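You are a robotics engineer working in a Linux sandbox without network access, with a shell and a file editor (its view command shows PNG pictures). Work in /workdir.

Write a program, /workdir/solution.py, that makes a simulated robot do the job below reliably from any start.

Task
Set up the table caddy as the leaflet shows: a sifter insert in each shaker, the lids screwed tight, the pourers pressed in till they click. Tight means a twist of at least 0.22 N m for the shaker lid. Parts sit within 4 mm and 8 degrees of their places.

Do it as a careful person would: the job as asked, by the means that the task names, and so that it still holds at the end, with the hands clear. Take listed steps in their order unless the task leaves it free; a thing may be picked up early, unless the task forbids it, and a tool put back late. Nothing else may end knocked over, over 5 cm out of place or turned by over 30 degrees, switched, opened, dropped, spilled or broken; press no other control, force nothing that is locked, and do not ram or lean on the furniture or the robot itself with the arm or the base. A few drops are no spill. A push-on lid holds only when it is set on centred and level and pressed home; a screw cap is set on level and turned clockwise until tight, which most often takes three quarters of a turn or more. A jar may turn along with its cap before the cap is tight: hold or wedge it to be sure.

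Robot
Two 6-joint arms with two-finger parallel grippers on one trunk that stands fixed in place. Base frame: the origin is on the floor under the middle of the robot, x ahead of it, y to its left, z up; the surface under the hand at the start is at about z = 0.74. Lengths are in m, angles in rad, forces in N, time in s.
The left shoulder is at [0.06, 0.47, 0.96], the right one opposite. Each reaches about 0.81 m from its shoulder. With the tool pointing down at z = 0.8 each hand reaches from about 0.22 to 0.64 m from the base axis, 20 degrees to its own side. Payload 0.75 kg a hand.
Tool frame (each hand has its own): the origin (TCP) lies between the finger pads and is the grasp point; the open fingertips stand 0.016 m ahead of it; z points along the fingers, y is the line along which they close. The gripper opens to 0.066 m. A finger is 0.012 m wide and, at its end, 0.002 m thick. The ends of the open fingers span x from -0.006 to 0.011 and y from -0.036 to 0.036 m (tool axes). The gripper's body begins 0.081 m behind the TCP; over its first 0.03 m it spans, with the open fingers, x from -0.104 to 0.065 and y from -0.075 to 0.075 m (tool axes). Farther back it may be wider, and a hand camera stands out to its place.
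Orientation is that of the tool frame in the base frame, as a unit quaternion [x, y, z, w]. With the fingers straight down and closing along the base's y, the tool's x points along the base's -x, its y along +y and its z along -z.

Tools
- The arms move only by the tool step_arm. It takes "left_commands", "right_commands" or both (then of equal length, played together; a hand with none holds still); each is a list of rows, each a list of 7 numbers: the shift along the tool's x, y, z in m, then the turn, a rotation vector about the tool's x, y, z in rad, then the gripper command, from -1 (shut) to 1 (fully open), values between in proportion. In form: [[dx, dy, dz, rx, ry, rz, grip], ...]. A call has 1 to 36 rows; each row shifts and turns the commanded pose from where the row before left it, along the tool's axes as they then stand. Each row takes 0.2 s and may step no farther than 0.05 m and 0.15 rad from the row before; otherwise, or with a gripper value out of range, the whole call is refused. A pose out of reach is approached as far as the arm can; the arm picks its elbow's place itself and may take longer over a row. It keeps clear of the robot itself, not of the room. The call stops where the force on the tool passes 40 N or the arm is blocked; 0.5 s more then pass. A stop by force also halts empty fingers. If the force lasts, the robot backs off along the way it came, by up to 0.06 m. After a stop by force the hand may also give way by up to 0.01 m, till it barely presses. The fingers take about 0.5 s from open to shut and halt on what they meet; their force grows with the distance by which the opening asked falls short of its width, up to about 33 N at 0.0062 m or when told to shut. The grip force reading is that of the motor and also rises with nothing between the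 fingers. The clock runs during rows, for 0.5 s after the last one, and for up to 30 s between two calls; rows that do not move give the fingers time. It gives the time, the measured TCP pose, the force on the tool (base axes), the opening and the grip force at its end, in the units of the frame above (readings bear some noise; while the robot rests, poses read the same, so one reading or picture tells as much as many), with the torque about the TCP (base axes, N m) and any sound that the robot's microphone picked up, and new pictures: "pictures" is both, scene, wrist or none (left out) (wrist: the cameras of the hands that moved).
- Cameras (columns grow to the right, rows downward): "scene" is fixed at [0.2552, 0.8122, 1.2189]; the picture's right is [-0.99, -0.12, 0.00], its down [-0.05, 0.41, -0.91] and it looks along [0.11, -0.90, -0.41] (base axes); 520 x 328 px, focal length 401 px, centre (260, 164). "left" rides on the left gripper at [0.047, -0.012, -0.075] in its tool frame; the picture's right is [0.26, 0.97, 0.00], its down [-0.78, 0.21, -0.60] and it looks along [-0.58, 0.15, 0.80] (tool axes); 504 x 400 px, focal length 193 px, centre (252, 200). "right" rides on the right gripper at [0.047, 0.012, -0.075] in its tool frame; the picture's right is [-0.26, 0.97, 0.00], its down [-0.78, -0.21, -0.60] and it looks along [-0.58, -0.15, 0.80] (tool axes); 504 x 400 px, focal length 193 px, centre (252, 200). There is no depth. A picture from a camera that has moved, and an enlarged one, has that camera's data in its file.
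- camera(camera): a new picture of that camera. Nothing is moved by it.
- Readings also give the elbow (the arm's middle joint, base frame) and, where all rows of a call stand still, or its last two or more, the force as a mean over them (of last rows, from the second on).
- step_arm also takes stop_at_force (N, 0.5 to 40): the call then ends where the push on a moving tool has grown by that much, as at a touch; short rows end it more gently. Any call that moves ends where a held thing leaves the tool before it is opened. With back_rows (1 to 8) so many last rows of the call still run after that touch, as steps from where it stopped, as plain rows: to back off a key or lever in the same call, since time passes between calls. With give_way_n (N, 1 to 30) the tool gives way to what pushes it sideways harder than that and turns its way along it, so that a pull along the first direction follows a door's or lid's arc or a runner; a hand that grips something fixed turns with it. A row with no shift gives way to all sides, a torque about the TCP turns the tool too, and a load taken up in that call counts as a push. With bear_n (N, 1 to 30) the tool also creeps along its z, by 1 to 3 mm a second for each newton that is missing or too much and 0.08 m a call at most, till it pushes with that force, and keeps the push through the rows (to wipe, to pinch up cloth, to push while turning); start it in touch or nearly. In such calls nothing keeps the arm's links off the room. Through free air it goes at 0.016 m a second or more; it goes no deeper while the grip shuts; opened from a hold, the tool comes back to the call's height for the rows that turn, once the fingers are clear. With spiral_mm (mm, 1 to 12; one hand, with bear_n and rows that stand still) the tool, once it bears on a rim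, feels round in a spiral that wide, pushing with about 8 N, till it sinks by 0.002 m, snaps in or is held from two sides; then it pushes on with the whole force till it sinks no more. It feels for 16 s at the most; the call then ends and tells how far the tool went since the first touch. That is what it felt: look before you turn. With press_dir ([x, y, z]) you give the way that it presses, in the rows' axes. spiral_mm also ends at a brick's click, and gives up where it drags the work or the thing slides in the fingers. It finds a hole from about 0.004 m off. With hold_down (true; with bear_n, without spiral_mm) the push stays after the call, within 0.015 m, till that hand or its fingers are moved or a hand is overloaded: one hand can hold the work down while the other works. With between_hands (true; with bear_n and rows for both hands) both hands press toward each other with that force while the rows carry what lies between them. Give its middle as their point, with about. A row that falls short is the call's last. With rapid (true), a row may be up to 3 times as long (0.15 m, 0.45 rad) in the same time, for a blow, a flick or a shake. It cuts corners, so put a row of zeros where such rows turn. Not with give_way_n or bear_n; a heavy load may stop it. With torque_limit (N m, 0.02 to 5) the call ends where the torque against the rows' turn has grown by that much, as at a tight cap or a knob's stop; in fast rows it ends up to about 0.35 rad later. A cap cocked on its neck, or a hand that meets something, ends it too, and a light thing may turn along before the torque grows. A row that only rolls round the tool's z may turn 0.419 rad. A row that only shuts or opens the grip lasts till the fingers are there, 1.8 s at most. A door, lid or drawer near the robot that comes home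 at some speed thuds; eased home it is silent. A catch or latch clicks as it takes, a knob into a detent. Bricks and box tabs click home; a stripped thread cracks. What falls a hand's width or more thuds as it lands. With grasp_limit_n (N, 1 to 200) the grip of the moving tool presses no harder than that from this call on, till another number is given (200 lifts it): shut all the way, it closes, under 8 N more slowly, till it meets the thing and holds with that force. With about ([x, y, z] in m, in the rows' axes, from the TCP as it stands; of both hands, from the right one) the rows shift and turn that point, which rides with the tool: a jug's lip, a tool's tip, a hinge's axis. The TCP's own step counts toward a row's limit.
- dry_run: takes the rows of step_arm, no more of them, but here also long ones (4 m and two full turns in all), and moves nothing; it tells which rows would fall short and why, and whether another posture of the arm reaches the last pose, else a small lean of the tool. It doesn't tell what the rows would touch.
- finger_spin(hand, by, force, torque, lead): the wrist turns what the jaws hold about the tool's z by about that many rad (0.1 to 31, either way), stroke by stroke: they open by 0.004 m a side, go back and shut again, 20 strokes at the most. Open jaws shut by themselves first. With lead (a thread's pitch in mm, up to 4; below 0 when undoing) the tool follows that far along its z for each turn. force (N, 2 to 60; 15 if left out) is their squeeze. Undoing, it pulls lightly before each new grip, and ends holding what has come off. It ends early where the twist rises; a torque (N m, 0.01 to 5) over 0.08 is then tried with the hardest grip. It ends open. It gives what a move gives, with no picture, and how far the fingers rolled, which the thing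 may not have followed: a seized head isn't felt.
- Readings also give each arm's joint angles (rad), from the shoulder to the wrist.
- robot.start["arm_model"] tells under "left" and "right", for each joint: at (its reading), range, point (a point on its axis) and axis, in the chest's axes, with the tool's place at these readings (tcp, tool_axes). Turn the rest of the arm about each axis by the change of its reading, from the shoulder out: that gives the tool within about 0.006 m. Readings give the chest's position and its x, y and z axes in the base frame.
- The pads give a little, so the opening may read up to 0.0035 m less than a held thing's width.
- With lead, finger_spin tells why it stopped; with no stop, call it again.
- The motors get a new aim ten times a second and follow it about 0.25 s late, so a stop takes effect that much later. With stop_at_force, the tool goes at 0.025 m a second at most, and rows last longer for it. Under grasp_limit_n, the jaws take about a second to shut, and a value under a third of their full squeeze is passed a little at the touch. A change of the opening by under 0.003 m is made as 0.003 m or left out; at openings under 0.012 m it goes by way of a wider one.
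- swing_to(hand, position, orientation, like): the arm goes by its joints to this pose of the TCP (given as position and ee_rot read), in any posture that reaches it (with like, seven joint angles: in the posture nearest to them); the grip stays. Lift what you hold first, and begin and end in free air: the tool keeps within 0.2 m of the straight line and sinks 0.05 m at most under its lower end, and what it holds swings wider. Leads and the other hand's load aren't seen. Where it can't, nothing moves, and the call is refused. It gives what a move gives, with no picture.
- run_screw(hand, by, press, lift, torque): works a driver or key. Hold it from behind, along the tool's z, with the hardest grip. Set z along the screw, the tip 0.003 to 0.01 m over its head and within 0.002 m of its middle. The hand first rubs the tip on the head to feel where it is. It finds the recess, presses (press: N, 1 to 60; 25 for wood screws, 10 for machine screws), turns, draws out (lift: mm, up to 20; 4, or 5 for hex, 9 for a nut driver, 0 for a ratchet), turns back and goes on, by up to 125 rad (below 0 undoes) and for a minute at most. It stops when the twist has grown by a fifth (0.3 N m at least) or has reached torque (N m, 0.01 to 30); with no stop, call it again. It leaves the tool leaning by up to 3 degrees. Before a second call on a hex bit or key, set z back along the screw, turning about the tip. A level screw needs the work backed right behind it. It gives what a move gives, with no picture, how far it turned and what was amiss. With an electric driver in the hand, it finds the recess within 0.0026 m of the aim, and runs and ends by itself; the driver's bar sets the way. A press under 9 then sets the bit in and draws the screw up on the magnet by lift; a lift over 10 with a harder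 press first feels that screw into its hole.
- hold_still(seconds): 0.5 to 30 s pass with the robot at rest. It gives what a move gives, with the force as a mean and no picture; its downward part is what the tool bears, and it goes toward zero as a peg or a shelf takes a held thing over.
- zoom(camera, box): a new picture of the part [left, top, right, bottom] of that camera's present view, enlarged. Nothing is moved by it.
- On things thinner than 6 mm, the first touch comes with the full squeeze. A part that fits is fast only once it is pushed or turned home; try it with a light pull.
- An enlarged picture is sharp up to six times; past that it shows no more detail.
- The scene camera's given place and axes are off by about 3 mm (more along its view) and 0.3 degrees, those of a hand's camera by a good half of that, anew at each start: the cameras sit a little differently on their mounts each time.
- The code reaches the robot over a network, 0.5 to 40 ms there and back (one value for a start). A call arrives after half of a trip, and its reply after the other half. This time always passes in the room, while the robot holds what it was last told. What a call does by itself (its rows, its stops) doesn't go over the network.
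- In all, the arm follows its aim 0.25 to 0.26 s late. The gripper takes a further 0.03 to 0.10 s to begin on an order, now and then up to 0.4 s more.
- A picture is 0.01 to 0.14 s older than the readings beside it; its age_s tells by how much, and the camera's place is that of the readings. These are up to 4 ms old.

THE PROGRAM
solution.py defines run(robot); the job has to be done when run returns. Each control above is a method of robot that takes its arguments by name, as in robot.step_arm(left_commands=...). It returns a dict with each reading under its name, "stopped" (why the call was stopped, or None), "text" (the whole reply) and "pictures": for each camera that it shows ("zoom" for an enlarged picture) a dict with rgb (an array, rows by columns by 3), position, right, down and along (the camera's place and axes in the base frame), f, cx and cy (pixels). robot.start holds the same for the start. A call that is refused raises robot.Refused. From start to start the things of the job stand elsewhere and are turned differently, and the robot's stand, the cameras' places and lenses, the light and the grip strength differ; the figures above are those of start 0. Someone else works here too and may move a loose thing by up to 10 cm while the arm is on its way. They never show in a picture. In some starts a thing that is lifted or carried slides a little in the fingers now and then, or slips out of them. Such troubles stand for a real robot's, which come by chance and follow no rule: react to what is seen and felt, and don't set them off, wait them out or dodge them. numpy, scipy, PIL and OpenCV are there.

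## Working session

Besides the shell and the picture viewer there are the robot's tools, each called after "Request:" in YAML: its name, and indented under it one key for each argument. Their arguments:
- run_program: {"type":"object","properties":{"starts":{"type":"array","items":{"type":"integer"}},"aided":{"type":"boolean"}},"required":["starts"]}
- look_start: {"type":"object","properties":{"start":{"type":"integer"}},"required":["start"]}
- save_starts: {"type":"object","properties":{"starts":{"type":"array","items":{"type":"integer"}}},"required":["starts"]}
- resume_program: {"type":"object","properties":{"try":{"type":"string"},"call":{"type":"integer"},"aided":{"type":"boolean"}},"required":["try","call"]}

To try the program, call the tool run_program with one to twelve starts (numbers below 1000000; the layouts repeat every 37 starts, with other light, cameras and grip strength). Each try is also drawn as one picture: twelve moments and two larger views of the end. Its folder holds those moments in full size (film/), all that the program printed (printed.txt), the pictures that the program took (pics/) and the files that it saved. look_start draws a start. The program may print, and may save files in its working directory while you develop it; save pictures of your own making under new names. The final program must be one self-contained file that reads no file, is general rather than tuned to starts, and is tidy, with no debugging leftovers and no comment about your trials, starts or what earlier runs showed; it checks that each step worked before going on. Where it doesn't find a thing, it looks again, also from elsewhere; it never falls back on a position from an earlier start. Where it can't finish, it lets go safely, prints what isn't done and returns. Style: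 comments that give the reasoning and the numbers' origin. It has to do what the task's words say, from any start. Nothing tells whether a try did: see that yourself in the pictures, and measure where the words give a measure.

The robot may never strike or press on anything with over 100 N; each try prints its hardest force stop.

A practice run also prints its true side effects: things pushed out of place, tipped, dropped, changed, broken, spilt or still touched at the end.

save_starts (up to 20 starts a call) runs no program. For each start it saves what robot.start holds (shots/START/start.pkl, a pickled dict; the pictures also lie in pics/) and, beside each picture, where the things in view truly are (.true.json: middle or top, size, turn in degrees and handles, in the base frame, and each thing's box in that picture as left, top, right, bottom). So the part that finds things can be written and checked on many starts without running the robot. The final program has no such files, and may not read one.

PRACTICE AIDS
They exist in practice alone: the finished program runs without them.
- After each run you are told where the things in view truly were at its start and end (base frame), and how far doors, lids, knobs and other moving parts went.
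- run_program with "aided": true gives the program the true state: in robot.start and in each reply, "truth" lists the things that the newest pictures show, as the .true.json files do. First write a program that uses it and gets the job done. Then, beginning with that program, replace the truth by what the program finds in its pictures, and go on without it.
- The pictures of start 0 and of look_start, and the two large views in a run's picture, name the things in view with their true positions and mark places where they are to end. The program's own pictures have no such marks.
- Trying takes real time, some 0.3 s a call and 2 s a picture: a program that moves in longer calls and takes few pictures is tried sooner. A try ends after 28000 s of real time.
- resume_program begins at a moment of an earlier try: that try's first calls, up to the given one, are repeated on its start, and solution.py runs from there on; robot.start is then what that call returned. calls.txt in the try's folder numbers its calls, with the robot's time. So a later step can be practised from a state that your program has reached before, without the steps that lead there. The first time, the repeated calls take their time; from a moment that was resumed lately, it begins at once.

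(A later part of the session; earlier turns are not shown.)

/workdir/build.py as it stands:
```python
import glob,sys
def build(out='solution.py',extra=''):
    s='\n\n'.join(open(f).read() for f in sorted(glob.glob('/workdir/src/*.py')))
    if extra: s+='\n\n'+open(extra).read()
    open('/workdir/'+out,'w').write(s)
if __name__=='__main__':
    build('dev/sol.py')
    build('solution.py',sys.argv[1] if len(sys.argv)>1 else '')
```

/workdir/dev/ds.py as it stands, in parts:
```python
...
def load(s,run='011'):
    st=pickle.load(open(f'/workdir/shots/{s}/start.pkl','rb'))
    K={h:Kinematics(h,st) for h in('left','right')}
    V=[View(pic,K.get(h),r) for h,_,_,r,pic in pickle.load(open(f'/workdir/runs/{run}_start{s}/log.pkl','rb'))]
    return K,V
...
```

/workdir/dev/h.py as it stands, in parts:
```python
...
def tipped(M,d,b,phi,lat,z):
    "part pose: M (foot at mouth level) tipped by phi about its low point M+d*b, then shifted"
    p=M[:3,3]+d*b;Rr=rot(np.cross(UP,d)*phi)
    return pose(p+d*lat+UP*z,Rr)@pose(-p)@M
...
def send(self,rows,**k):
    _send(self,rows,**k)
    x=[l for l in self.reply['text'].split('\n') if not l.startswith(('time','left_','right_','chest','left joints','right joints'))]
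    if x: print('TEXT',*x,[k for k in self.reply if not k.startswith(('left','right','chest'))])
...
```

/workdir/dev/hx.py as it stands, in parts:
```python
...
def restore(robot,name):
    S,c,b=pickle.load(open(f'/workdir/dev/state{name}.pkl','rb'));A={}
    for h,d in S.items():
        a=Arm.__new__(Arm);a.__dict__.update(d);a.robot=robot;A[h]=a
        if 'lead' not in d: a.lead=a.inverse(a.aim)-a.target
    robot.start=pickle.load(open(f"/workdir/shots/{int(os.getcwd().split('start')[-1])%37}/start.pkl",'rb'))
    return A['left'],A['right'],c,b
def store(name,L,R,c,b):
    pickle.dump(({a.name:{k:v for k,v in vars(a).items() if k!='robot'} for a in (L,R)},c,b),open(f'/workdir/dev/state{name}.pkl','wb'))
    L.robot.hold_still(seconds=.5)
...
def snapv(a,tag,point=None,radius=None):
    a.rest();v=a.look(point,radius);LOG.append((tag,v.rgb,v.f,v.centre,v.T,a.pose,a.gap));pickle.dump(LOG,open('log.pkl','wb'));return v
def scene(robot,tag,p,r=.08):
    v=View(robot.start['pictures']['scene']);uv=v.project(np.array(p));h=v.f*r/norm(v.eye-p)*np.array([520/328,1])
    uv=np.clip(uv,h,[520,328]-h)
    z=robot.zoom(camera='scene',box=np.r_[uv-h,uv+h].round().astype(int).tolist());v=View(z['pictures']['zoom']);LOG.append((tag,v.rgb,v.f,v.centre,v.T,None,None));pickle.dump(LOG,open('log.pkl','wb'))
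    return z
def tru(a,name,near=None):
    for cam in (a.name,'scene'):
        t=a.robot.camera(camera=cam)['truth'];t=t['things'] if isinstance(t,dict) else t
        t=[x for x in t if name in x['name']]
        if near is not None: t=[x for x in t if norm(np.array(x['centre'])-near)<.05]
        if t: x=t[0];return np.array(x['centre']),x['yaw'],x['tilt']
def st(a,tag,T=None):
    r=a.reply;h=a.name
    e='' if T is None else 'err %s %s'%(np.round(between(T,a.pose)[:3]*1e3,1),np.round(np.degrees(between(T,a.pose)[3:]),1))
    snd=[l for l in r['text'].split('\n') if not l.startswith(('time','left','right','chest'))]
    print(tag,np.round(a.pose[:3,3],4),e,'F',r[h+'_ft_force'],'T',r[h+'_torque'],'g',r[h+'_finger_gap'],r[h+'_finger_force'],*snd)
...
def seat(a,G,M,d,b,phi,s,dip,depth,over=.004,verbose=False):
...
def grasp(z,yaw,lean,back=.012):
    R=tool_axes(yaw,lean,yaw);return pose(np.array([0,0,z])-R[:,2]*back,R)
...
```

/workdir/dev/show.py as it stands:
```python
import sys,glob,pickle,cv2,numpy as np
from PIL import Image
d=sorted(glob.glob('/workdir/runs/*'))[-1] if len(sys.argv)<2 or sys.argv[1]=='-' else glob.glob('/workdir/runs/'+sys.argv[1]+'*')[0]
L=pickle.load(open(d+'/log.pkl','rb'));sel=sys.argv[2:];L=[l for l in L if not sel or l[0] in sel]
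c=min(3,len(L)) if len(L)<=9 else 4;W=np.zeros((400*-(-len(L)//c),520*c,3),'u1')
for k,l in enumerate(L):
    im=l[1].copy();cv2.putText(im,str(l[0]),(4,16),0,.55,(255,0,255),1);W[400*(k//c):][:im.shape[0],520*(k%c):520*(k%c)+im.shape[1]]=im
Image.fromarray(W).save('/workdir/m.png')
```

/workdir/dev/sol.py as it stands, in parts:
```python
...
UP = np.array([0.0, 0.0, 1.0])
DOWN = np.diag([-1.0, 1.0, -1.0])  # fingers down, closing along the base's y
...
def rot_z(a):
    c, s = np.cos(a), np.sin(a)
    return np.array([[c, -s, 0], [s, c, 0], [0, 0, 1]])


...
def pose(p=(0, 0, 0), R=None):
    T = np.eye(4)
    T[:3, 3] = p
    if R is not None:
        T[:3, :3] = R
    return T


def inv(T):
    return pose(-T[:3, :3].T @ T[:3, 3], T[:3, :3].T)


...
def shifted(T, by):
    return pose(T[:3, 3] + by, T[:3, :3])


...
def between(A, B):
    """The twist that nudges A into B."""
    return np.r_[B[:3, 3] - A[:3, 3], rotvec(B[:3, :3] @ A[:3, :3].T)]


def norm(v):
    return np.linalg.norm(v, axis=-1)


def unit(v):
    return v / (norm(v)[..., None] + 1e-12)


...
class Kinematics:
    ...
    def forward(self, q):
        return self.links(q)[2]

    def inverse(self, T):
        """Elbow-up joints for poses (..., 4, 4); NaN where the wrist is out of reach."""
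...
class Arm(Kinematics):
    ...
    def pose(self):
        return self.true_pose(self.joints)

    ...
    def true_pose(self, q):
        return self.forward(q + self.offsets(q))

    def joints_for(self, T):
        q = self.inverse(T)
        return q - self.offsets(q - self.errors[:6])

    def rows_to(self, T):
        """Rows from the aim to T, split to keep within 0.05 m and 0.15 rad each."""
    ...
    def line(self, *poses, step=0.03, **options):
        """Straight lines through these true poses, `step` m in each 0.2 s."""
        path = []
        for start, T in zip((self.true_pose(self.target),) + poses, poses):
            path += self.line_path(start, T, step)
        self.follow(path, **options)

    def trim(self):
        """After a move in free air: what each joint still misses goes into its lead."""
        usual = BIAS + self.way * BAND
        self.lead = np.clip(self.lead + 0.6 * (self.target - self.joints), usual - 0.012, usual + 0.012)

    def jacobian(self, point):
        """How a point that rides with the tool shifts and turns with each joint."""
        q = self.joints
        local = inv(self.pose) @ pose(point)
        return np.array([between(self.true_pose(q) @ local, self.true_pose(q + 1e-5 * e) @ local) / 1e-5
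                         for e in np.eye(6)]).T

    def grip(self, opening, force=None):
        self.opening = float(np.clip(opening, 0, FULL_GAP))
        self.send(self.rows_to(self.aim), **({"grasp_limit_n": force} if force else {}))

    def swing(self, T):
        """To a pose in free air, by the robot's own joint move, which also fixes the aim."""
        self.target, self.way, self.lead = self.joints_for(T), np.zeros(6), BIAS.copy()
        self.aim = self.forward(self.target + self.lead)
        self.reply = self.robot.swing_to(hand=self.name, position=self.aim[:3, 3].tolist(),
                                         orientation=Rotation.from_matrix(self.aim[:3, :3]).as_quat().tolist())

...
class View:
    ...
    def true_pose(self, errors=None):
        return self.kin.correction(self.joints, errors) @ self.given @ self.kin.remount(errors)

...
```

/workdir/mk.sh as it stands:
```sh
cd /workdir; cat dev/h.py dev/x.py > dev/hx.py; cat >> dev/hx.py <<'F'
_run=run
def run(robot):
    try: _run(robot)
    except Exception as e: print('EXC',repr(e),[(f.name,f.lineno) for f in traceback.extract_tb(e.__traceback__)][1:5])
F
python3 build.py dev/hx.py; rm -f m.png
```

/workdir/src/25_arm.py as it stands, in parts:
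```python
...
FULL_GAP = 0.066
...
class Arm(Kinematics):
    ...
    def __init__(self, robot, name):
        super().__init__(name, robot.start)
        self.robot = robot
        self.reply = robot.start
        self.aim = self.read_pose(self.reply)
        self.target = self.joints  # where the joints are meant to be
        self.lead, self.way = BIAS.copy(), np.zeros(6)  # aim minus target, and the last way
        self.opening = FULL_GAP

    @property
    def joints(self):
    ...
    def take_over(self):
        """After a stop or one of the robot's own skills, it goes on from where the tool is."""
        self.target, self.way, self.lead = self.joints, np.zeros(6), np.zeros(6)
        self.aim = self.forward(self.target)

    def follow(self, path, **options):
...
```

Request:
resume_program:
  try: "026_start5"
  call: 218
  aided: true

```text
start 5: the program ran to its end; ended at 335 s after 30 calls; force stops 0; side effects: none; picture: runs/027_start5/film.png
truly, at the start (base frame, m): wooden caddy block middle [0.475, -0.12, 0.768], turned -90.0 degrees; chilli flakes shaker middle [0.545, 0.207, 0.793], turned -90.0 degrees; sifter insert middle [0.397, 0.196, 0.76], turned -77.0 degrees; oregano shaker middle [0.533, 0.068, 0.793], turned 95.0 degrees; sifter insert middle [0.465, 0.071, 0.76], turned -90.0 degrees; hard cheese shaker middle [0.545, 0.275, 0.793], turned -90.0 degrees; sifter insert middle [0.363, 0.272, 0.76], turned 127.0 degrees; salt shaker middle [0.57, 0.141, 0.793], turned 177.0 degrees; sifter insert middle [0.465, 0.139, 0.76], turned -90.0 degrees; olive oil cruet middle [0.298, -0.383, 0.815], turned -46.0 degrees; chilli oil cruet middle [0.589, -0.546, 0.815], turned 162.0 degrees; vinegar cruet middle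 [0.288, -0.504, 0.815], turned 82.0 degrees; toothpick pot middle [0.321, -0.304, 0.785], turned -113.0 degrees; table card middle [0.453, -0.45, 0.808], turned -90.0 degrees; shaker lid middle [0.32, 0.023, 0.764], turned -127.0 degrees; shaker lid middle [0.277, -0.063, 0.761], turned 166.0 degrees
truly, at the end (base frame, m): wooden caddy block middle [0.474, -0.118, 0.768], turned -90.0 degrees; chilli flakes shaker middle [0.545, 0.207, 0.793], turned -90.0 degrees; sifter insert middle [0.397, 0.196, 0.76], turned -77.0 degrees; oregano shaker middle [0.431, -0.084, 0.801], turned 89.0 degrees; hard cheese shaker middle [0.545, 0.275, 0.793], turned -90.0 degrees; sifter insert middle [0.363, 0.272, 0.76], turned 126.0 degrees; salt shaker middle [0.57, 0.141, 0.793], turned 177.0 degrees; sifter insert middle [0.465, 0.139, 0.76], turned -90.0 degrees; olive oil cruet middle [0.298, -0.383, 0.815], turned -46.0 degrees; chilli oil cruet middle [0.589, -0.546, 0.815], turned 161.0 degrees; vinegar cruet middle [0.288, -0.504, 0.815], turned 81.0 degrees; toothpick pot middle [0.321, -0.304, 0.785], turned -113.0 degrees; table card middle [0.452, -0.45, 0.808], turned -90.0 degrees; shaker lid middle [0.431, -0.084, 0.839], turned -135.0 degrees; shaker lid middle [0.277, -0.063, 0.76], turned 167.0 degrees; shaker lid middle [0.286, 0.246, 0.764], turned 72.0 degrees
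stopped in row 3 (left hand): the torque grew by the amount asked; the commanded pose is now the measured one
0.15 23 -0.04 24.2 [-136.0, 89.0] (-90.0, [0.474, -0.118, 0.768])
open 24 -0.1 0.0 [-135.0, 89.0] (-90.0, [0.474, -0.118, 0.768])
0.25 -11 0.02 13.3 [-135.0, 89.0] (-90.0, [0.474, -0.118, 0.768])
open -11 0.05 0.0 [-135.0, 89.0] (-90.0, [0.474, -0.118, 0.768])
0.35 -11 0.04 14.8 [-135.0, 89.0] (-90.0, [0.474, -0.118, 0.768])
open -11 0.05 0.0 [-135.0, 89.0] (-90.0, [0.474, -0.118, 0.768])
0.5 -11 0.02 17.4 [-135.0, 89.0] (-90.0, [0.474, -0.118, 0.768])
open -11 0.07 0.1 [-135.0, 89.0] (-90.0, [0.474, -0.118, 0.768])
0.8 -11 0.02 19.2 [-135.0, 89.0] (-90.0, [0.474, -0.118, 0.768])
open -11 0.01 0.1 [-135.0, 89.0] (-90.0, [0.474, -0.118, 0.768])
```

```bash
cd /workdir; ls runs/027_start5/pics | head -40; tail -32 runs/027_start5/calls.txt; cat mont.py
```

```text
264_left.json
264_left.png
266_left.json
266_left.png
270_left.json
270_left.png
273_left.json
273_left.png
277_left.json
277_left.png
279_left.json
279_left.png
283_left.json
283_left.png
286_left.json
286_left.png
290_left.json
290_left.png
292_left.json
292_left.png
217 292.6 s step_arm
218 293.6 s hold_still
219 295.1 s step_arm
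220 296.6 s step_arm
221 296.6 s camera
222 297.5 s step_arm
223 297.5 s camera
224 299.4 s step_arm
225 300.4 s step_arm
226 303.7 s step_arm
227 303.7 s camera
228 305.5 s step_arm
229 305.5 s camera
230 308.6 s step_arm
231 309.7 s step_arm
232 312.2 s step_arm
233 312.3 s camera
234 314.2 s step_arm
235 314.2 s camera
236 317.6 s step_arm
237 318.7 s step_arm
238 321.2 s step_arm
239 321.2 s camera
240 323.2 s step_arm
241 323.2 s camera
242 326.3 s step_arm
243 327.4 s step_arm
244 329.9 s step_arm
245 329.9 s camera
246 331.9 s step_arm
247 331.9 s camera
248 335.1 s step_arm
import sys,glob
from PIL import Image,ImageDraw
a=sys.argv[1:]
cols=3;sc=1.0
while a[0].startswith('-'):
    if a[0]=='-c': cols=int(a[1])
    if a[0]=='-s': sc=float(a[1])
    a=a[2:]
ims=[Image.open(f).convert('RGB') for f in a]
ims=[m.resize((int(m.width*sc),int(m.height*sc)),Image.LANCZOS) for m in ims]
w=max(m.width for m in ims);h=max(m.height for m in ims)
W=Image.new('RGB',(w*min(cols,len(ims)),h*((len(ims)+cols-1)//cols)))
d=ImageDraw.Draw(W)
for i,m in enumerate(ims):
    W.paste(m,(w*(i%cols),h*(i//cols))); d.text((w*(i%cols)+2,h*(i//cols)+2),a[i].split('/')[-1][:-4],fill=(255,0,255))
W.save('/workdir/m.png')
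```

```bash
cd /workdir; python3 mont.py -c 3 -s 0.8 runs/027_start5/pics/{264,266,270}_left.png
```

```text
(no output)
```

View /workdir/m.png

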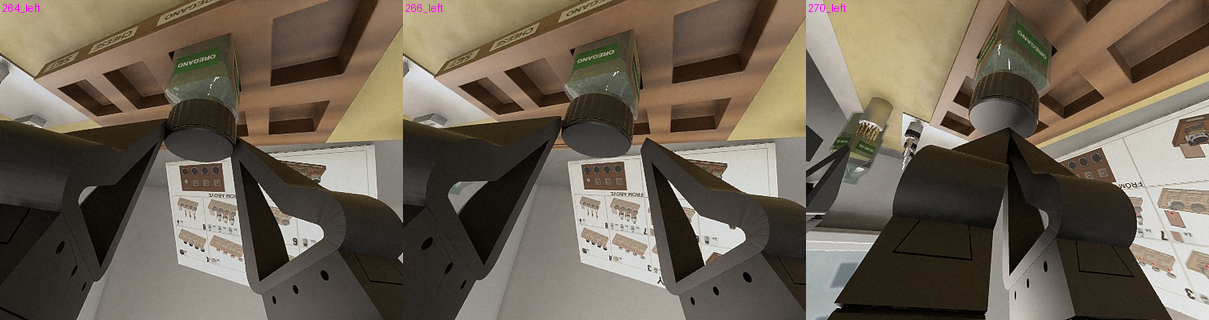

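```bash
cd /workdir; cat > dev/x.py <<'F'
def run(robot):
    L,R,c,b=restore(robot,'5f');G,Ck=pickle.load(open('/workdir/dev/tmp4.pkl','rb'));P=Ck[:3,3]
    L.grip(0,200);st(L,'g',Ck@pose(R=rot_z(.6))@G)
    print('aim',L.aim[:3,3],'read',L.reply['left_position'])
    try: L.line(*[Ck@pose(R=rot_z(a))@G for a in np.linspace(.6,-.2,11)[1:]],torque_limit=.15)
    except Stopped as e: pass
    print('read',L.reply['left_position'])
    L.grip(.056);print('read',L.reply['left_position'])
    d=robot.dry_run(left_commands=[[0,0,0,0,0,0,1]]);print({k:v for k,v in d.items() if k in('text',)},list(d))
    d=robot.dry_run(left_commands=[[0,0,.3,0,0,0,1]]);print(d['text'])
    d=robot.dry_run(left_commands=[[0,0,-.01,0,0,0,1],[0,0,0,0,0,6.,1]]);print(d['text'])
F
sh mk.sh
```

```text
(no output)
```

Request:
resume_program:
  try: "026_start5"
  call: 218
  aided: true

```text
start 5: the program ran to its end; ended at 298 s after 6 calls; force stops 0; side effects: none; picture: runs/028_start5/film.png
truly, at the start (base frame, m): wooden caddy block middle [0.475, -0.12, 0.768], turned -90.0 degrees; chilli flakes shaker middle [0.545, 0.207, 0.793], turned -90.0 degrees; sifter insert middle [0.397, 0.196, 0.76], turned -77.0 degrees; oregano shaker middle [0.533, 0.068, 0.793], turned 95.0 degrees; sifter insert middle [0.465, 0.071, 0.76], turned -90.0 degrees; hard cheese shaker middle [0.545, 0.275, 0.793], turned -90.0 degrees; sifter insert middle [0.363, 0.272, 0.76], turned 127.0 degrees; salt shaker middle [0.57, 0.141, 0.793], turned 177.0 degrees; sifter insert middle [0.465, 0.139, 0.76], turned -90.0 degrees; olive oil cruet middle [0.298, -0.383, 0.815], turned -46.0 degrees; chilli oil cruet middle [0.589, -0.546, 0.815], turned 162.0 degrees; vinegar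 cruet middle [0.288, -0.504, 0.815], turned 82.0 degrees; toothpick pot middle [0.321, -0.304, 0.785], turned -113.0 degrees; table card middle [0.453, -0.45, 0.808], turned -90.0 degrees; shaker lid middle [0.32, 0.023, 0.764], turned -127.0 degrees; shaker lid middle [0.277, -0.063, 0.761], turned 166.0 degrees
truly, at the end (base frame, m): wooden caddy block middle [0.474, -0.118, 0.768], turned -90.0 degrees; chilli flakes shaker middle [0.545, 0.207, 0.793], turned -90.0 degrees; sifter insert middle [0.397, 0.196, 0.76], turned -77.0 degrees; oregano shaker middle [0.431, -0.084, 0.801], turned 90.0 degrees; hard cheese shaker middle [0.545, 0.275, 0.793], turned -90.0 degrees; sifter insert middle [0.363, 0.272, 0.76], turned 126.0 degrees; salt shaker middle [0.57, 0.141, 0.793], turned 177.0 degrees; sifter insert middle [0.465, 0.139, 0.76], turned -90.0 degrees; olive oil cruet middle [0.298, -0.383, 0.815], turned -46.0 degrees; chilli oil cruet middle [0.589, -0.546, 0.815], turned 161.0 degrees; vinegar cruet middle [0.288, -0.504, 0.815], turned 81.0 degrees; toothpick pot middle [0.321, -0.304, 0.785], turned -113.0 degrees; table card middle [0.452, -0.45, 0.808], turned -90.0 degrees; shaker lid middle [0.431, -0.084, 0.839], turned -135.0 degrees; shaker lid middle [0.277, -0.063, 0.76], turned 167.0 degrees; shaker lid middle [0.286, 0.246, 0.764], turned 72.0 degrees
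g [ 0.422  -0.0813  0.8548] err [-0.4  0.1 -3. ] [ 0.1 -0.  -0.2] F [-3.1, 5.5, 2.1] T [-0.04, 0.05, 0.01] g 0.044 23.7
aim [ 0.4245 -0.0881  0.8653] read [0.4234, -0.0851, 0.8547]
read [0.4238, -0.0832, 0.8556]
read [0.4242, -0.083, 0.8561]
{'text': 'every row is in reach'} ['stopped', 'text', 'every row is in reach', 'truth', 'pictures']
left hand would fall short: row 1 (row 1: joint 2 at its end (1 is at the shoulder); short by 0.227 m and 0.0 rad; no clear posture reaches the last pose from here)
left hand would fall short: row 2 (row 2: joint 6 at its end (1 is at the shoulder); short by 0.002 m and 2.251 rad; another posture of the arm reaches the last pose)
```

```bash
cd /workdir; cat > dev/x.py <<'F'
def run(robot):
    L,R,c,b=restore(robot,'5f');G,Ck=pickle.load(open('/workdir/dev/tmp4.pkl','rb'));P=Ck[:3,3]
    def pr(t): print(t,np.round((L.joints-L.inverse(L.aim))*1e3,1),np.round((L.joints-L.target)*1e3,1))
    pr('0');L.grip(0,200);pr('g')
    try: L.line(*[Ck@pose(R=rot_z(a))@G for a in np.linspace(.6,-.2,11)[1:]],torque_limit=.15)
    except Stopped as e: pass
    pr('stop');L.grip(.056);pr('open');T=L.pose
    for dz in (.03,.06,.03,.06,.03):
        L.line(shifted(T,UP*dz));pr(dz)
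    L.swing(shifted(T,UP*.08));pr('swing')
    for dz in (.03,.06,.03):
        L.line(shifted(T,UP*dz));pr(dz)
F
sh mk.sh
```

```text
(no output)
```

Request:
resume_program:
  try: "026_start5"
  call: 218
  aided: true

```text
start 5: the program ran to its end; ended at 306 s after 12 calls; force stops 0; side effects: none; picture: runs/029_start5/film.png
truly, at the start (base frame, m): wooden caddy block middle [0.475, -0.12, 0.768], turned -90.0 degrees; chilli flakes shaker middle [0.545, 0.207, 0.793], turned -90.0 degrees; sifter insert middle [0.397, 0.196, 0.76], turned -77.0 degrees; oregano shaker middle [0.533, 0.068, 0.793], turned 95.0 degrees; sifter insert middle [0.465, 0.071, 0.76], turned -90.0 degrees; hard cheese shaker middle [0.545, 0.275, 0.793], turned -90.0 degrees; sifter insert middle [0.363, 0.272, 0.76], turned 127.0 degrees; salt shaker middle [0.57, 0.141, 0.793], turned 177.0 degrees; sifter insert middle [0.465, 0.139, 0.76], turned -90.0 degrees; olive oil cruet middle [0.298, -0.383, 0.815], turned -46.0 degrees; chilli oil cruet middle [0.589, -0.546, 0.815], turned 162.0 degrees; vinegar cruet middle [0.288, -0.504, 0.815], turned 82.0 degrees; toothpick pot middle [0.321, -0.304, 0.785], turned -113.0 degrees; table card middle [0.453, -0.45, 0.808], turned -90.0 degrees; shaker lid middle [0.32, 0.023, 0.764], turned -127.0 degrees; shaker lid middle [0.277, -0.063, 0.761], turned 166.0 degrees
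truly, at the end (base frame, m): wooden caddy block middle [0.474, -0.118, 0.768], turned -90.0 degrees; chilli flakes shaker middle [0.545, 0.207, 0.793], turned -90.0 degrees; sifter insert middle [0.397, 0.196, 0.76], turned -77.0 degrees; oregano shaker middle [0.431, -0.083, 0.801], turned 89.0 degrees; hard cheese shaker middle [0.545, 0.275, 0.793], turned -90.0 degrees; sifter insert middle [0.363, 0.272, 0.76], turned 126.0 degrees; salt shaker middle [0.57, 0.141, 0.793], turned 177.0 degrees; sifter insert middle [0.465, 0.139, 0.76], turned -90.0 degrees; olive oil cruet middle [0.298, -0.383, 0.815], turned -46.0 degrees; chilli oil cruet middle [0.589, -0.546, 0.815], turned 161.0 degrees; vinegar cruet middle [0.288, -0.504, 0.815], turned 81.0 degrees; toothpick pot middle [0.321, -0.304, 0.785], turned -113.0 degrees; table card middle [0.452, -0.45, 0.808], turned -90.0 degrees; shaker lid middle [0.431, -0.083, 0.839], turned -135.0 degrees; shaker lid middle [0.277, -0.063, 0.76], turned 167.0 degrees; shaker lid middle [0.286, 0.246, 0.764], turned 72.0 degrees
0 [  4.   -1.1  36.   -4.4 -20.4  -0.7] [  2.   -6.1  25.   -1.4 -19.4  -2.7]
g [ 1.5  6.6 17.9 -0.7 -8.8  1.9] [-0.5  1.6  6.9  2.3 -7.8 -0.1]
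stop [ 0.  0.  0.  0.  0. -0.] [0. 0. 0. 0. 0. 0.]
open [-1.7  1.1 -5.8 12.3  7.3 -5.4] [-1.7  1.1 -5.8 12.3  7.3 -5.4]
0.03 [ -0.2  34.  -17.3   3.3  12.    1.9] [ -2.2   5.  -28.3   0.3  13.    3.9]
0.06 [-2.  28.4 -0.7 10.   0.1 -3.1] [ -4.   -0.6 -11.7   7.    1.1  -1.1]
0.03 [ -1.7  -7.8 -11.2   3.5   8.6   1.5] [ -3.7 -12.8 -12.2   6.5   3.6  -0.5]
0.06 [-1.9 32.8 -9.9  7.8  3.7  3.7] [ -3.9   3.8 -20.9   4.8   4.7   5.7]
0.03 [ -2.1  -5.7 -18.7   5.6   9.6  -0.3] [ -4.1 -10.7 -19.7   8.6   4.6  -2.3]
swing [-2.2 34.1 12.6 -1.   1.  -3.4] [-2.2 17.1  6.6 -1.  -1.  -3.4]
0.03 [-1.9  7.5  3.7 -6.8  3.7  6.7] [-1.9  2.5  2.7 -3.8 -1.3  4.7]
0.06 [-2.1 44.2  9.2  3.7  3.7 -4.4] [-2.1 15.2 -1.8  0.7  4.7 -2.4]
0.03 [-1.4  5.9  3.3 -6.5  2.9  5.3] [-1.4  0.9  2.3 -3.5 -2.1  3.3]
```

```bash
cd /workdir; python3 - <<'F'
import re
s=open('src/25_arm.py').read()
s=s.replace('''        self.target, self.way, self.lead = self.joints, np.zeros(6), np.zeros(6)
        self.aim = self.forward(self.target)
''','''        self.target = self.joints
        self.aim = self.forward(self.target + self.lead)
        self.adrift = True
''')
s=s.replace("        self.opening = FULL_GAP\n","        self.opening = FULL_GAP\n        self.adrift = False  # whether the aim is only roughly known\n")
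open('src/25_arm.py','w').write(s)
F
cat > dev/x.py <<'F'
def run(robot):
    L,R,c,b=restore(robot,'5f');G,Ck=pickle.load(open('/workdir/dev/tmp4.pkl','rb'));P=Ck[:3,3]
    print(Ck[2,3]);Ck[2,3]=.826
    def rep(tag):
        t=robot.camera(camera='left')['truth'];t=t['things'] if isinstance(t,dict) else t
        f=lambda n:[(x['yaw'],x['centre']) for x in t if n in x['name'] and norm(np.array(x['centre'])-P)<.12][:1]
        print(tag,round(np.degrees(between(Ck@G,L.pose)[5])),round(between(Ck@G,L.pose)[2]*1e3),L.reply['left_torque'][2],L.gap,L.reply['left_finger_force'],[y for y,_ in f('lid')+f('oregano')],*f('caddy'))
    L.line(Ck@pose(R=rot_z(.6))@G)
    for lim in (.15,.25,.35,.5,.8):
        L.grip(0,200)
        try: L.line(*[Ck@pose(R=rot_z(a))@G for a in np.linspace(.6,-.2,11)[1:]],torque_limit=lim)
        except Stopped as e: print('stop')
        rep(lim);L.grip(.056);rep('open')
        L.line(*[Ck@pose(R=rot_z(a))@G for a in np.linspace(between(Ck@G,L.pose)[5],.6,7)])
F
sh mk.sh
```

```text
(no output)
```

Request:
resume_program:
  try: "026_start5"
  call: 218
  aided: true

```text
start 5: the program ran to its end; ended at 329 s after 31 calls; force stops 0; side effects: none; picture: runs/030_start5/film.png
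truly, at the start (base frame, m): wooden caddy block middle [0.475, -0.12, 0.768], turned -90.0 degrees; chilli flakes shaker middle [0.545, 0.207, 0.793], turned -90.0 degrees; sifter insert middle [0.397, 0.196, 0.76], turned -77.0 degrees; oregano shaker middle [0.533, 0.068, 0.793], turned 95.0 degrees; sifter insert middle [0.465, 0.071, 0.76], turned -90.0 degrees; hard cheese shaker middle [0.545, 0.275, 0.793], turned -90.0 degrees; sifter insert middle [0.363, 0.272, 0.76], turned 127.0 degrees; salt shaker middle [0.57, 0.141, 0.793], turned 177.0 degrees; sifter insert middle [0.465, 0.139, 0.76], turned -90.0 degrees; olive oil cruet middle [0.298, -0.383, 0.815], turned -46.0 degrees; chilli oil cruet middle [0.589, -0.546, 0.815], turned 162.0 degrees; vinegar cruet middle [0.288, -0.504, 0.815], turned 82.0 degrees; toothpick pot middle [0.321, -0.304, 0.785], turned -113.0 degrees; table card middle [0.453, -0.45, 0.808], turned -90.0 degrees; shaker lid middle [0.32, 0.023, 0.764], turned -127.0 degrees; shaker lid middle [0.277, -0.063, 0.761], turned 166.0 degrees
truly, at the end (base frame, m): wooden caddy block middle [0.473, -0.118, 0.768], turned -92.0 degrees; chilli flakes shaker middle [0.545, 0.207, 0.793], turned -90.0 degrees; sifter insert middle [0.397, 0.196, 0.76], turned -77.0 degrees; oregano shaker middle [0.432, -0.082, 0.801], turned 87.0 degrees; hard cheese shaker middle [0.545, 0.275, 0.793], turned -90.0 degrees; sifter insert middle [0.363, 0.272, 0.76], turned 126.0 degrees; salt shaker middle [0.57, 0.141, 0.793], turned 177.0 degrees; sifter insert middle [0.465, 0.139, 0.76], turned -90.0 degrees; olive oil cruet middle [0.298, -0.383, 0.815], turned -46.0 degrees; chilli oil cruet middle [0.589, -0.546, 0.815], turned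 161.0 degrees; vinegar cruet middle [0.288, -0.504, 0.815], turned 81.0 degrees; toothpick pot middle [0.321, -0.304, 0.785], turned -113.0 degrees; table card middle [0.451, -0.45, 0.808], turned -90.0 degrees; shaker lid middle [0.432, -0.082, 0.839], turned -144.0 degrees; shaker lid middle [0.277, -0.063, 0.76], turned 167.0 degrees; shaker lid middle [0.286, 0.246, 0.764], turned 72.0 degrees
0.8345469786318734
stop
0.15 18 -2 -0.05 0.044 23.6 [-139.0, 90.0] (-90.0, [0.474, -0.118, 0.768])
open 18 -2 -0.02 0.056 0.1 [-139.0, 90.0] (-90.0, [0.474, -0.118, 0.768])
stop
0.25 16 1 -0.05 0.0442 22.6 [-140.0, 90.0] (-90.0, [0.473, -0.118, 0.768])
open 16 1 -0.09 0.056 0.1 [-140.0, 90.0] (-90.0, [0.473, -0.118, 0.768])
stop
0.35 17 6 -0.03 0.0442 23.2 [-140.0, 89.0] (-90.0, [0.473, -0.118, 0.768])
open 17 7 -0.03 0.056 0.0 [-140.0, 90.0] (-90.0, [0.473, -0.118, 0.768])
stop
0.5 13 4 0.01 0.0442 23.1 [-142.0, 88.0] (-91.0, [0.473, -0.118, 0.768])
open 13 5 -0.07 0.0563 0.1 [-142.0, 88.0] (-91.0, [0.473, -0.118, 0.768])
0.8 -10 1 0.52 0.044 23.4 [-145.0, 86.0] (-92.0, [0.473, -0.118, 0.768])
open -12 2 -0.08 0.056 0.0 [-144.0, 87.0] (-92.0, [0.473, -0.118, 0.768])
```

```bash
cd /workdir
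cat > dev/x.py <<'F'
def run(robot):
    L,R,c,b=restore(robot,'5');off=np.r_[c[:2,3]-[.475,-.12],0]
    R.swing(pose([.3,-.45,1.03],DOWN))
    O=pose(np.array([.288,-.504,.754])+off,rot_z(np.radians(-8)))
    T=O@grasp(.075,0,.3);R.line(pose([.288,-.504,1.0],T[:3,:3]));R.line(shifted(T,UP*.08));R.trim();R.line(T,step=.008);st(R,'at',T);R.grip(0);st(R,'grip');G=inv(O)@R.pose
    R.line(shifted(T,UP*.02),step=.007);R.line(shifted(T,UP*.17))
    M=c@pose([.035,.03,0],rot_z(np.pi/2));R.line(shifted(M,UP*.15)@G);R.line(shifted(M,UP*.03)@G);snapv(R,'hover',M[:3,3]+UP*.05,.08)
    seat(R,G,M,unit(np.array([-1.,-1,0])),.030,.12,.003,.003,.019,.002);st(R,'in');R.grip(.066);R.line(shifted(R.true_pose(R.target),UP*.1),step=.015)
    print(tru(R,'vinegar'),tru(R,'caddy'))
    O=pose(np.array([.375,-.47,.758])+off);T=O@grasp(.023,0,.3)
    R.line(pose([.375,-.47,1.0],T[:3,:3]));R.line(shifted(T,UP*.08));snapv(R,'pourer',O[:3,3]+UP*.03,.05);R.opening=.05;R.trim();R.line(T,step=.008);st(R,'at',T);R.grip(0);st(R,'grip');G=inv(O)@R.pose
    R.line(shifted(T,UP*.03),step=.007);snapv(R,'lift',(R.pose@inv(G))[:3,3]+UP*.01,.04);R.line(shifted(T,UP*.2));snapv(R,'hand',(R.pose@inv(G))[:3,3]+UP*.03,.04);scene(robot,'sc',(R.pose@inv(G))[:3,3]+UP*.03,.05)
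    M=c@pose([.035,.03,.102],rot_z(np.pi/2));R.line(shifted(M,UP*.06)@G);R.line(shifted(M,UP*.01)@G,step=.01);snapv(R,'over',M[:3,3]+UP*.01,.04);scene(robot,'sc2',M[:3,3]+UP*.03,.05)
    print(tru(R,'pourer',M[:3,3]+UP*.04),tru(R,'vinegar'))
    pickle.dump((G,M),open('/workdir/dev/tmp5.pkl','wb'));store('5g',L,R,c,b)
F
sh mk.sh
```

```text
(no output)
```

Request:
resume_program:
  try: "013_start5"
  call: 71
  aided: true

```text
start 5: the program ran to its end; ended at 134 s after 43 calls; force stops 0; side effects: caddy pourer2 is still touched; picture: runs/031_start5/film.png
truly, at the start (base frame, m): wooden caddy block middle [0.475, -0.12, 0.768], turned -90.0 degrees; chilli flakes shaker middle [0.545, 0.207, 0.793], turned -90.0 degrees; sifter insert middle [0.397, 0.196, 0.76], turned -77.0 degrees; oregano shaker middle [0.533, 0.068, 0.793], turned 95.0 degrees; sifter insert middle [0.465, 0.071, 0.76], turned -90.0 degrees; hard cheese shaker middle [0.545, 0.275, 0.793], turned -90.0 degrees; sifter insert middle [0.363, 0.272, 0.76], turned 127.0 degrees; salt shaker middle [0.57, 0.141, 0.793], turned 177.0 degrees; sifter insert middle [0.465, 0.139, 0.76], turned -90.0 degrees; olive oil cruet middle [0.298, -0.383, 0.815], turned -46.0 degrees; chilli oil cruet middle [0.589, -0.546, 0.815], turned 162.0 degrees; vinegar cruet middle [0.288, -0.504, 0.815], turned 82.0 degrees; toothpick pot middle [0.321, -0.304, 0.785], turned -113.0 degrees; table card middle [0.453, -0.45, 0.808], turned -90.0 degrees; shaker lid middle [0.32, 0.023, 0.764], turned -127.0 degrees; shaker lid middle [0.277, -0.063, 0.761], turned 166.0 degrees
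truly, at the end (base frame, m): wooden caddy block middle [0.475, -0.12, 0.768], turned -90.0 degrees; chilli flakes shaker middle [0.545, 0.207, 0.793], turned -90.0 degrees; sifter insert middle [0.397, 0.196, 0.76], turned -77.0 degrees; oregano shaker middle [0.533, 0.068, 0.793], turned 95.0 degrees; sifter insert middle [0.465, 0.071, 0.76], turned -90.0 degrees; hard cheese shaker middle [0.545, 0.275, 0.793], turned -90.0 degrees; sifter insert middle [0.363, 0.272, 0.76], turned 126.0 degrees; salt shaker middle [0.57, 0.141, 0.793], turned 177.0 degrees; sifter insert middle [0.465, 0.139, 0.76], turned -90.0 degrees; chilli oil cruet middle [0.589, -0.546, 0.815], turned 161.0 degrees; vinegar cruet middle [0.505, -0.156, 0.823], turned 90.0 degrees; table card middle [0.453, -0.45, 0.808], turned -90.0 degrees; shaker lid middle [0.32, 0.023, 0.764], turned -127.0 degrees; shaker lid middle [0.277, -0.063, 0.761], turned 166.0 degrees; shaker lid middle [0.286, 0.246, 0.764], turned 72.0 degrees; shaker lid middle [0.616, 0.276, 0.759], turned 25.0 degrees
at [ 0.2819 -0.5068  0.8417] err [ 0.7 -1.   1.2] [ 0.2 -0.4 -0. ] F [0.7, 0.1, 5.1] T [0.01, 0.25, 0.06] g 0.0661 0.0
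grip [ 0.2815 -0.507   0.8412]  F [-1.6, -1.7, 6.9] T [0.09, 0.12, -0.05] g 0.0445 24.2
[ 0.1 -0.7 -0.6] [ 1.1  0.6 -1.6] [-1.   0.  -7.3] [ -0.1   0.1 -18.9] 5.9
in [ 0.4984 -0.1582  0.8503]  F [2.4, 1.8, 5.9] T [-0.27, 0.43, -0.09] g 0.0445 24.3
(array([ 0.505, -0.156,  0.823]), 90.0, 0) (array([ 0.475, -0.12 ,  0.768]), -90.0, 0)
at [ 0.3691 -0.473   0.793 ] err [ 0.9 -0.7  0.5] [-0.1 -0.2 -0.1] F [2.0, 1.0, 6.1] T [-0.02, 0.28, 0.04] g 0.0496 0.2
grip [ 0.3689 -0.4715  0.7926]  F [1.7, 0.0, 4.4] T [-0.04, 0.32, 0.07] g 0.0162 24.1
None (array([ 0.505, -0.156,  0.823]), 90.0, 0)
```

```bash
cd /workdir; python3 dev/show.py; grep hold_still runs/031*/calls.txt | tail -1
```

```text
114 134.2 s hold_still
```

View /workdir/m.png

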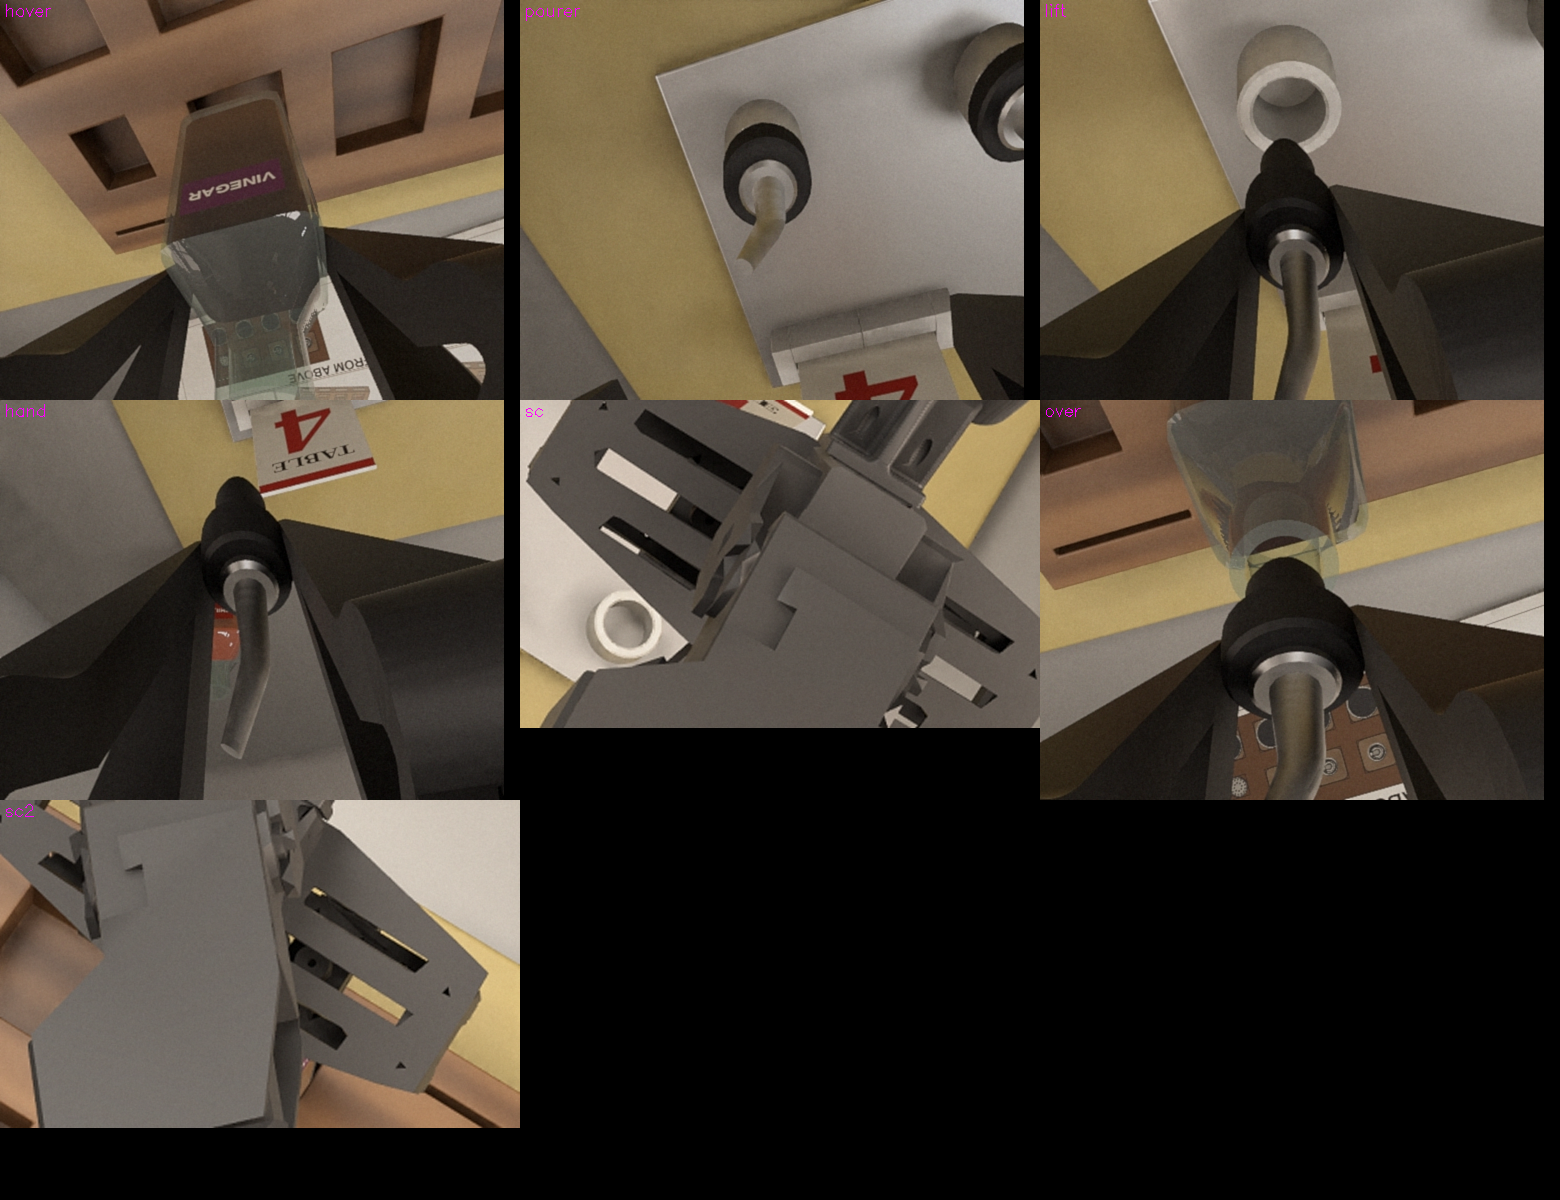

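```bash
cd /workdir; cat >> dev/h.py <<'F'
STIFF=np.array([120,280,250,45,110,20.])
def press(a,T,F,point):
    "aim at T plus what gives the force F (base axes) at point"
    J=a.jacobian(point);q=a.joints_for(T);dq=J[:3].T@F/STIFF
    a.target=q;a.send(a.rows_to(a.forward(q+a.lead+dq)))
F
cat > dev/x.py <<'F'
def run(robot):
    L,R,c,b=restore(robot,'5g');G,M=pickle.load(open('/workdir/dev/tmp5.pkl','rb'));R.trim()
    def rep(t): e=between(M,R.pose@inv(G));print(t,np.round(e[:3]*1e3,1),np.round(np.degrees(e[3:5]),1),R.reply['right_ft_force'],R.gap)
    for z in (.002,-.004,-.008,-.012,-.016,-.019):
        R.line(shifted(M,UP*z)@G,step=.003);rep(z)
    snapv(R,'in',M[:3,3]+UP*.0,.04)
    for F in (4,8,12,16,20,25):
        press(R,shifted(M,-UP*.019)@G,-UP*F,M[:3,3]);rep(F)
    snapv(R,'pressed',M[:3,3]+UP*.0,.04)
    press(R,R.pose,-UP*0,M[:3,3]);R.grip(.05);R.line(shifted(R.pose,UP*.06),step=.01);snapv(R,'free',M[:3,3]+UP*.01,.04)
    print(tru(R,'pourer',M[:3,3]+UP*.02),tru(R,'vinegar'),tru(R,'caddy'))
F
sh mk.sh
```

```text
(no output)
```

Request:
resume_program:
  try: "031_start5"
  call: 114
  aided: true

```text
start 5: the program ran to its end; ended at 151 s after 25 calls; force stops 0; side effects: none; picture: runs/032_start5/film.png
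truly, at the start (base frame, m): wooden caddy block middle [0.475, -0.12, 0.768], turned -90.0 degrees; chilli flakes shaker middle [0.545, 0.207, 0.793], turned -90.0 degrees; sifter insert middle [0.397, 0.196, 0.76], turned -77.0 degrees; oregano shaker middle [0.533, 0.068, 0.793], turned 95.0 degrees; sifter insert middle [0.465, 0.071, 0.76], turned -90.0 degrees; hard cheese shaker middle [0.545, 0.275, 0.793], turned -90.0 degrees; sifter insert middle [0.363, 0.272, 0.76], turned 127.0 degrees; salt shaker middle [0.57, 0.141, 0.793], turned 177.0 degrees; sifter insert middle [0.465, 0.139, 0.76], turned -90.0 degrees; olive oil cruet middle [0.298, -0.383, 0.815], turned -46.0 degrees; chilli oil cruet middle [0.589, -0.546, 0.815], turned 162.0 degrees; vinegar cruet middle [0.288, -0.504, 0.815], turned 82.0 degrees; toothpick pot middle [0.321, -0.304, 0.785], turned -113.0 degrees; table card middle [0.453, -0.45, 0.808], turned -90.0 degrees; shaker lid middle [0.32, 0.023, 0.764], turned -127.0 degrees; shaker lid middle [0.277, -0.063, 0.761], turned 166.0 degrees
truly, at the end (base frame, m): wooden caddy block middle [0.475, -0.12, 0.768], turned -90.0 degrees; chilli flakes shaker middle [0.545, 0.207, 0.793], turned -90.0 degrees; sifter insert middle [0.397, 0.196, 0.76], turned -77.0 degrees; oregano shaker middle [0.533, 0.068, 0.793], turned 95.0 degrees; sifter insert middle [0.465, 0.071, 0.76], turned -90.0 degrees; hard cheese shaker middle [0.545, 0.275, 0.793], turned -90.0 degrees; sifter insert middle [0.363, 0.272, 0.76], turned 126.0 degrees; salt shaker middle [0.57, 0.141, 0.793], turned 177.0 degrees; sifter insert middle [0.465, 0.139, 0.76], turned -90.0 degrees; chilli oil cruet middle [0.589, -0.546, 0.815], turned 161.0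 degrees; vinegar cruet middle [0.504, -0.155, 0.823], turned 90.0 degrees; table card middle [0.453, -0.45, 0.808], turned -90.0 degrees; shaker lid middle [0.32, 0.023, 0.764], turned -127.0 degrees; shaker lid middle [0.277, -0.063, 0.761], turned 166.0 degrees; shaker lid middle [0.286, 0.246, 0.764], turned 72.0 degrees; shaker lid middle [0.616, 0.276, 0.759], turned 25.0 degrees
0.002 [-0.2 -0.2  1.9] [-0.1 -0. ] [1.1, 1.0, 3.8] 0.0235
-0.004 [1.4 1.4 0.1] [ 0.1 -0.5] [3.5, 4.0, 10.4] 0.0235
-0.008 [ 3.2  1.1 -1.3] [ 0.1 -1. ] [6.7, 4.2, 6.6] 0.0235
-0.012 [  0.6  -1.2 -12. ] [-0.4 -0.1] [0.5, 0.0, 4.4] 0.0235
-0.016 [  2.8  -0.6 -13.4] [-0.1 -0.5] [3.2, 1.6, 4.8] 0.0235
-0.019 [  3.7  -0.6 -14.4] [-0.  -0.7] [1.3, 0.6, 8.0] 0.0235
4 [  3.7  -0.5 -15.4] [ 0.2 -1. ] [6.4, 5.3, 13.3] 0.0235
8 [  3.3  -0.6 -15.7] [ 0.3 -0.8] [-2.5, -3.6, 13.3] 0.0235
TEXT heard: snap ['stopped', 'text', 'time', 'heard', 'truth', 'pictures']
12 [  3.   -0.6 -16.7] [ 0.2 -0.7] [6.6, 5.2, 18.4] 0.0235
16 [  2.7  -0.8 -16.9] [ 0.2 -0.6] [-1.8, -2.1, 18.3] 0.0235
20 [  2.7  -0.8 -17. ] [ 0.2 -0.6] [5.4, 4.4, 25.4] 0.0235
25 [  2.5  -0.9 -17.5] [ 0.2 -0.5] [4.5, 3.1, 28.4] 0.0235
None (array([ 0.504, -0.155,  0.823]), 90.0, 0) (array([ 0.475, -0.12 ,  0.768]), -90.0, 0)
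```

```bash
cd /workdir; python3 dev/show.py
```

```text
(no output)
```

View /workdir/m.png

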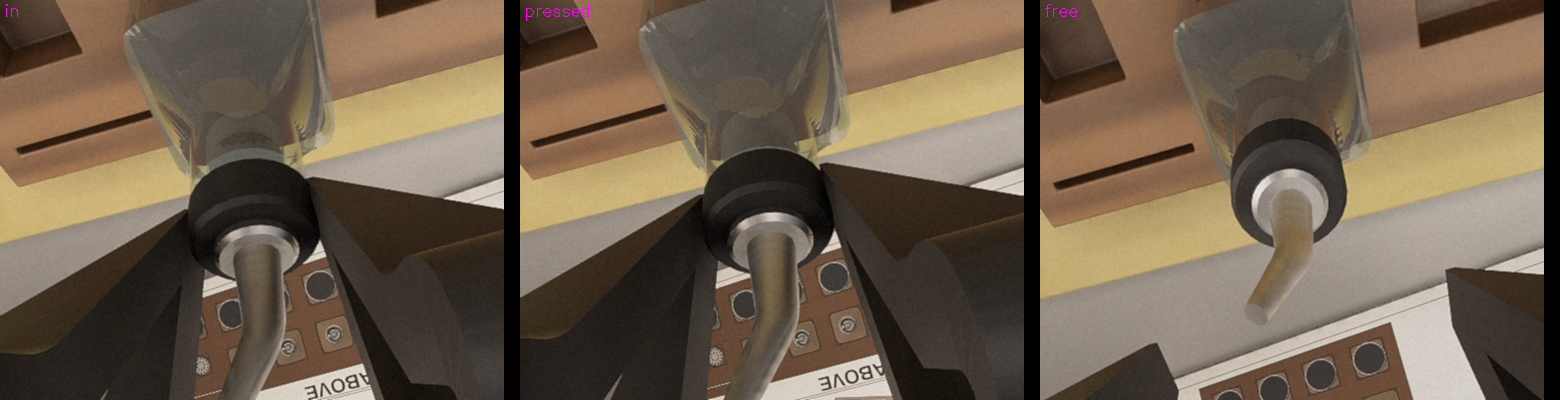

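```bash
cd /workdir
cat > dev/x.py <<'F'
def run(robot):
    L,R,c,b=restore(robot,'5');off=np.r_[c[:2,3]-[.475,-.12],0]
    R.swing(pose([.3,-.35,1.03],DOWN))
    O=pose(np.array([.321,-.304,.754])+off,rot_z(.5))
    T=O@grasp(.036,0,.3);R.line(shifted(T,UP*.08));R.trim();R.line(T,step=.008);st(R,'at',T);R.grip(0);st(R,'grip');G=inv(O)@R.pose
    R.line(shifted(T,UP*.02),step=.007);R.line(shifted(T,UP*.1));print(R.gap)
    M=c@pose([.105,.02,0],rot_z(np.pi/2+.5));R.line(shifted(M,UP*.07)@G);R.line(shifted(M,UP*.02)@G);snapv(R,'hover',M[:3,3]+UP*.02,.05)
    seat(R,G,M,unit(np.array([-1.,-1,0])),.015,.2,.003,.003,.019,.002);st(R,'in');R.grip(.05);R.line(shifted(R.true_pose(R.target),UP*.1),step=.015)
    print(tru(R,'pot'),tru(R,'caddy'))
    O=pose(np.array([.453,-.45,.758])+off,rot_z(np.pi/2));T=O@grasp(.075,0,.3);R.opening=.03
    R.line(shifted(T,UP*.1));R.line(shifted(T,UP*.05));snapv(R,'card',O[:3,3]+UP*.06,.07);R.trim();R.line(T,step=.008);st(R,'at',T);R.grip(0);st(R,'grip');G=inv(O)@R.pose
    R.line(shifted(T,UP*.03),step=.007);R.line(shifted(T,UP*.1));snapv(R,'hand',(R.pose@inv(G))[:3,3]+UP*.04,.06)
    M=c@pose([.105,.0645,0],rot_z(np.pi));R.line(shifted(M,UP*.07)@G);R.line(shifted(M,UP*.01)@G,step=.01);snapv(R,'over',M[:3,3],.04);print(tru(R,'card'),R.gap)
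    pickle.dump((G,M),open('/workdir/dev/tmp6.pkl','wb'));store('5h',L,R,c,b)
    d=-M[:3,0];n=-M[:3,1]
    def rep(t): e=between(M,R.pose@inv(G));print(t,np.round(e[:3]*1e3,1),R.reply['right_ft_force'][2])
    f=lambda phi,lat,z,s:shifted(tipped(M,d,.028,phi,lat,z),n*s)@G
    R.line(f(.2,-.005,.005,-.003),step=.005);R.trim();R.line(f(.2,-.005,-.004,-.003),step=.003);rep('touch')
    for s in (-.0015,0,.0015,.003): R.line(f(.2,-.005,-.004,s),step=.001);rep(s)
    snapv(R,'corner',M[:3,3],.04)
    R.line(f(.2,.002,-.005,.001),step=.002);rep('end');R.line(f(0,.0015,-.007,0),step=.003);rep('up');R.line(f(0,0,-.019,0),step=.004);rep('down');R.grip(.02);R.line(shifted(R.true_pose(R.target),UP*.06),step=.015);snapv(R,'done',M[:3,3]+UP*.03,.07)
    print(tru(R,'card'),tru(R,'caddy'))
F
sh mk.sh
```

```text
(no output)
```

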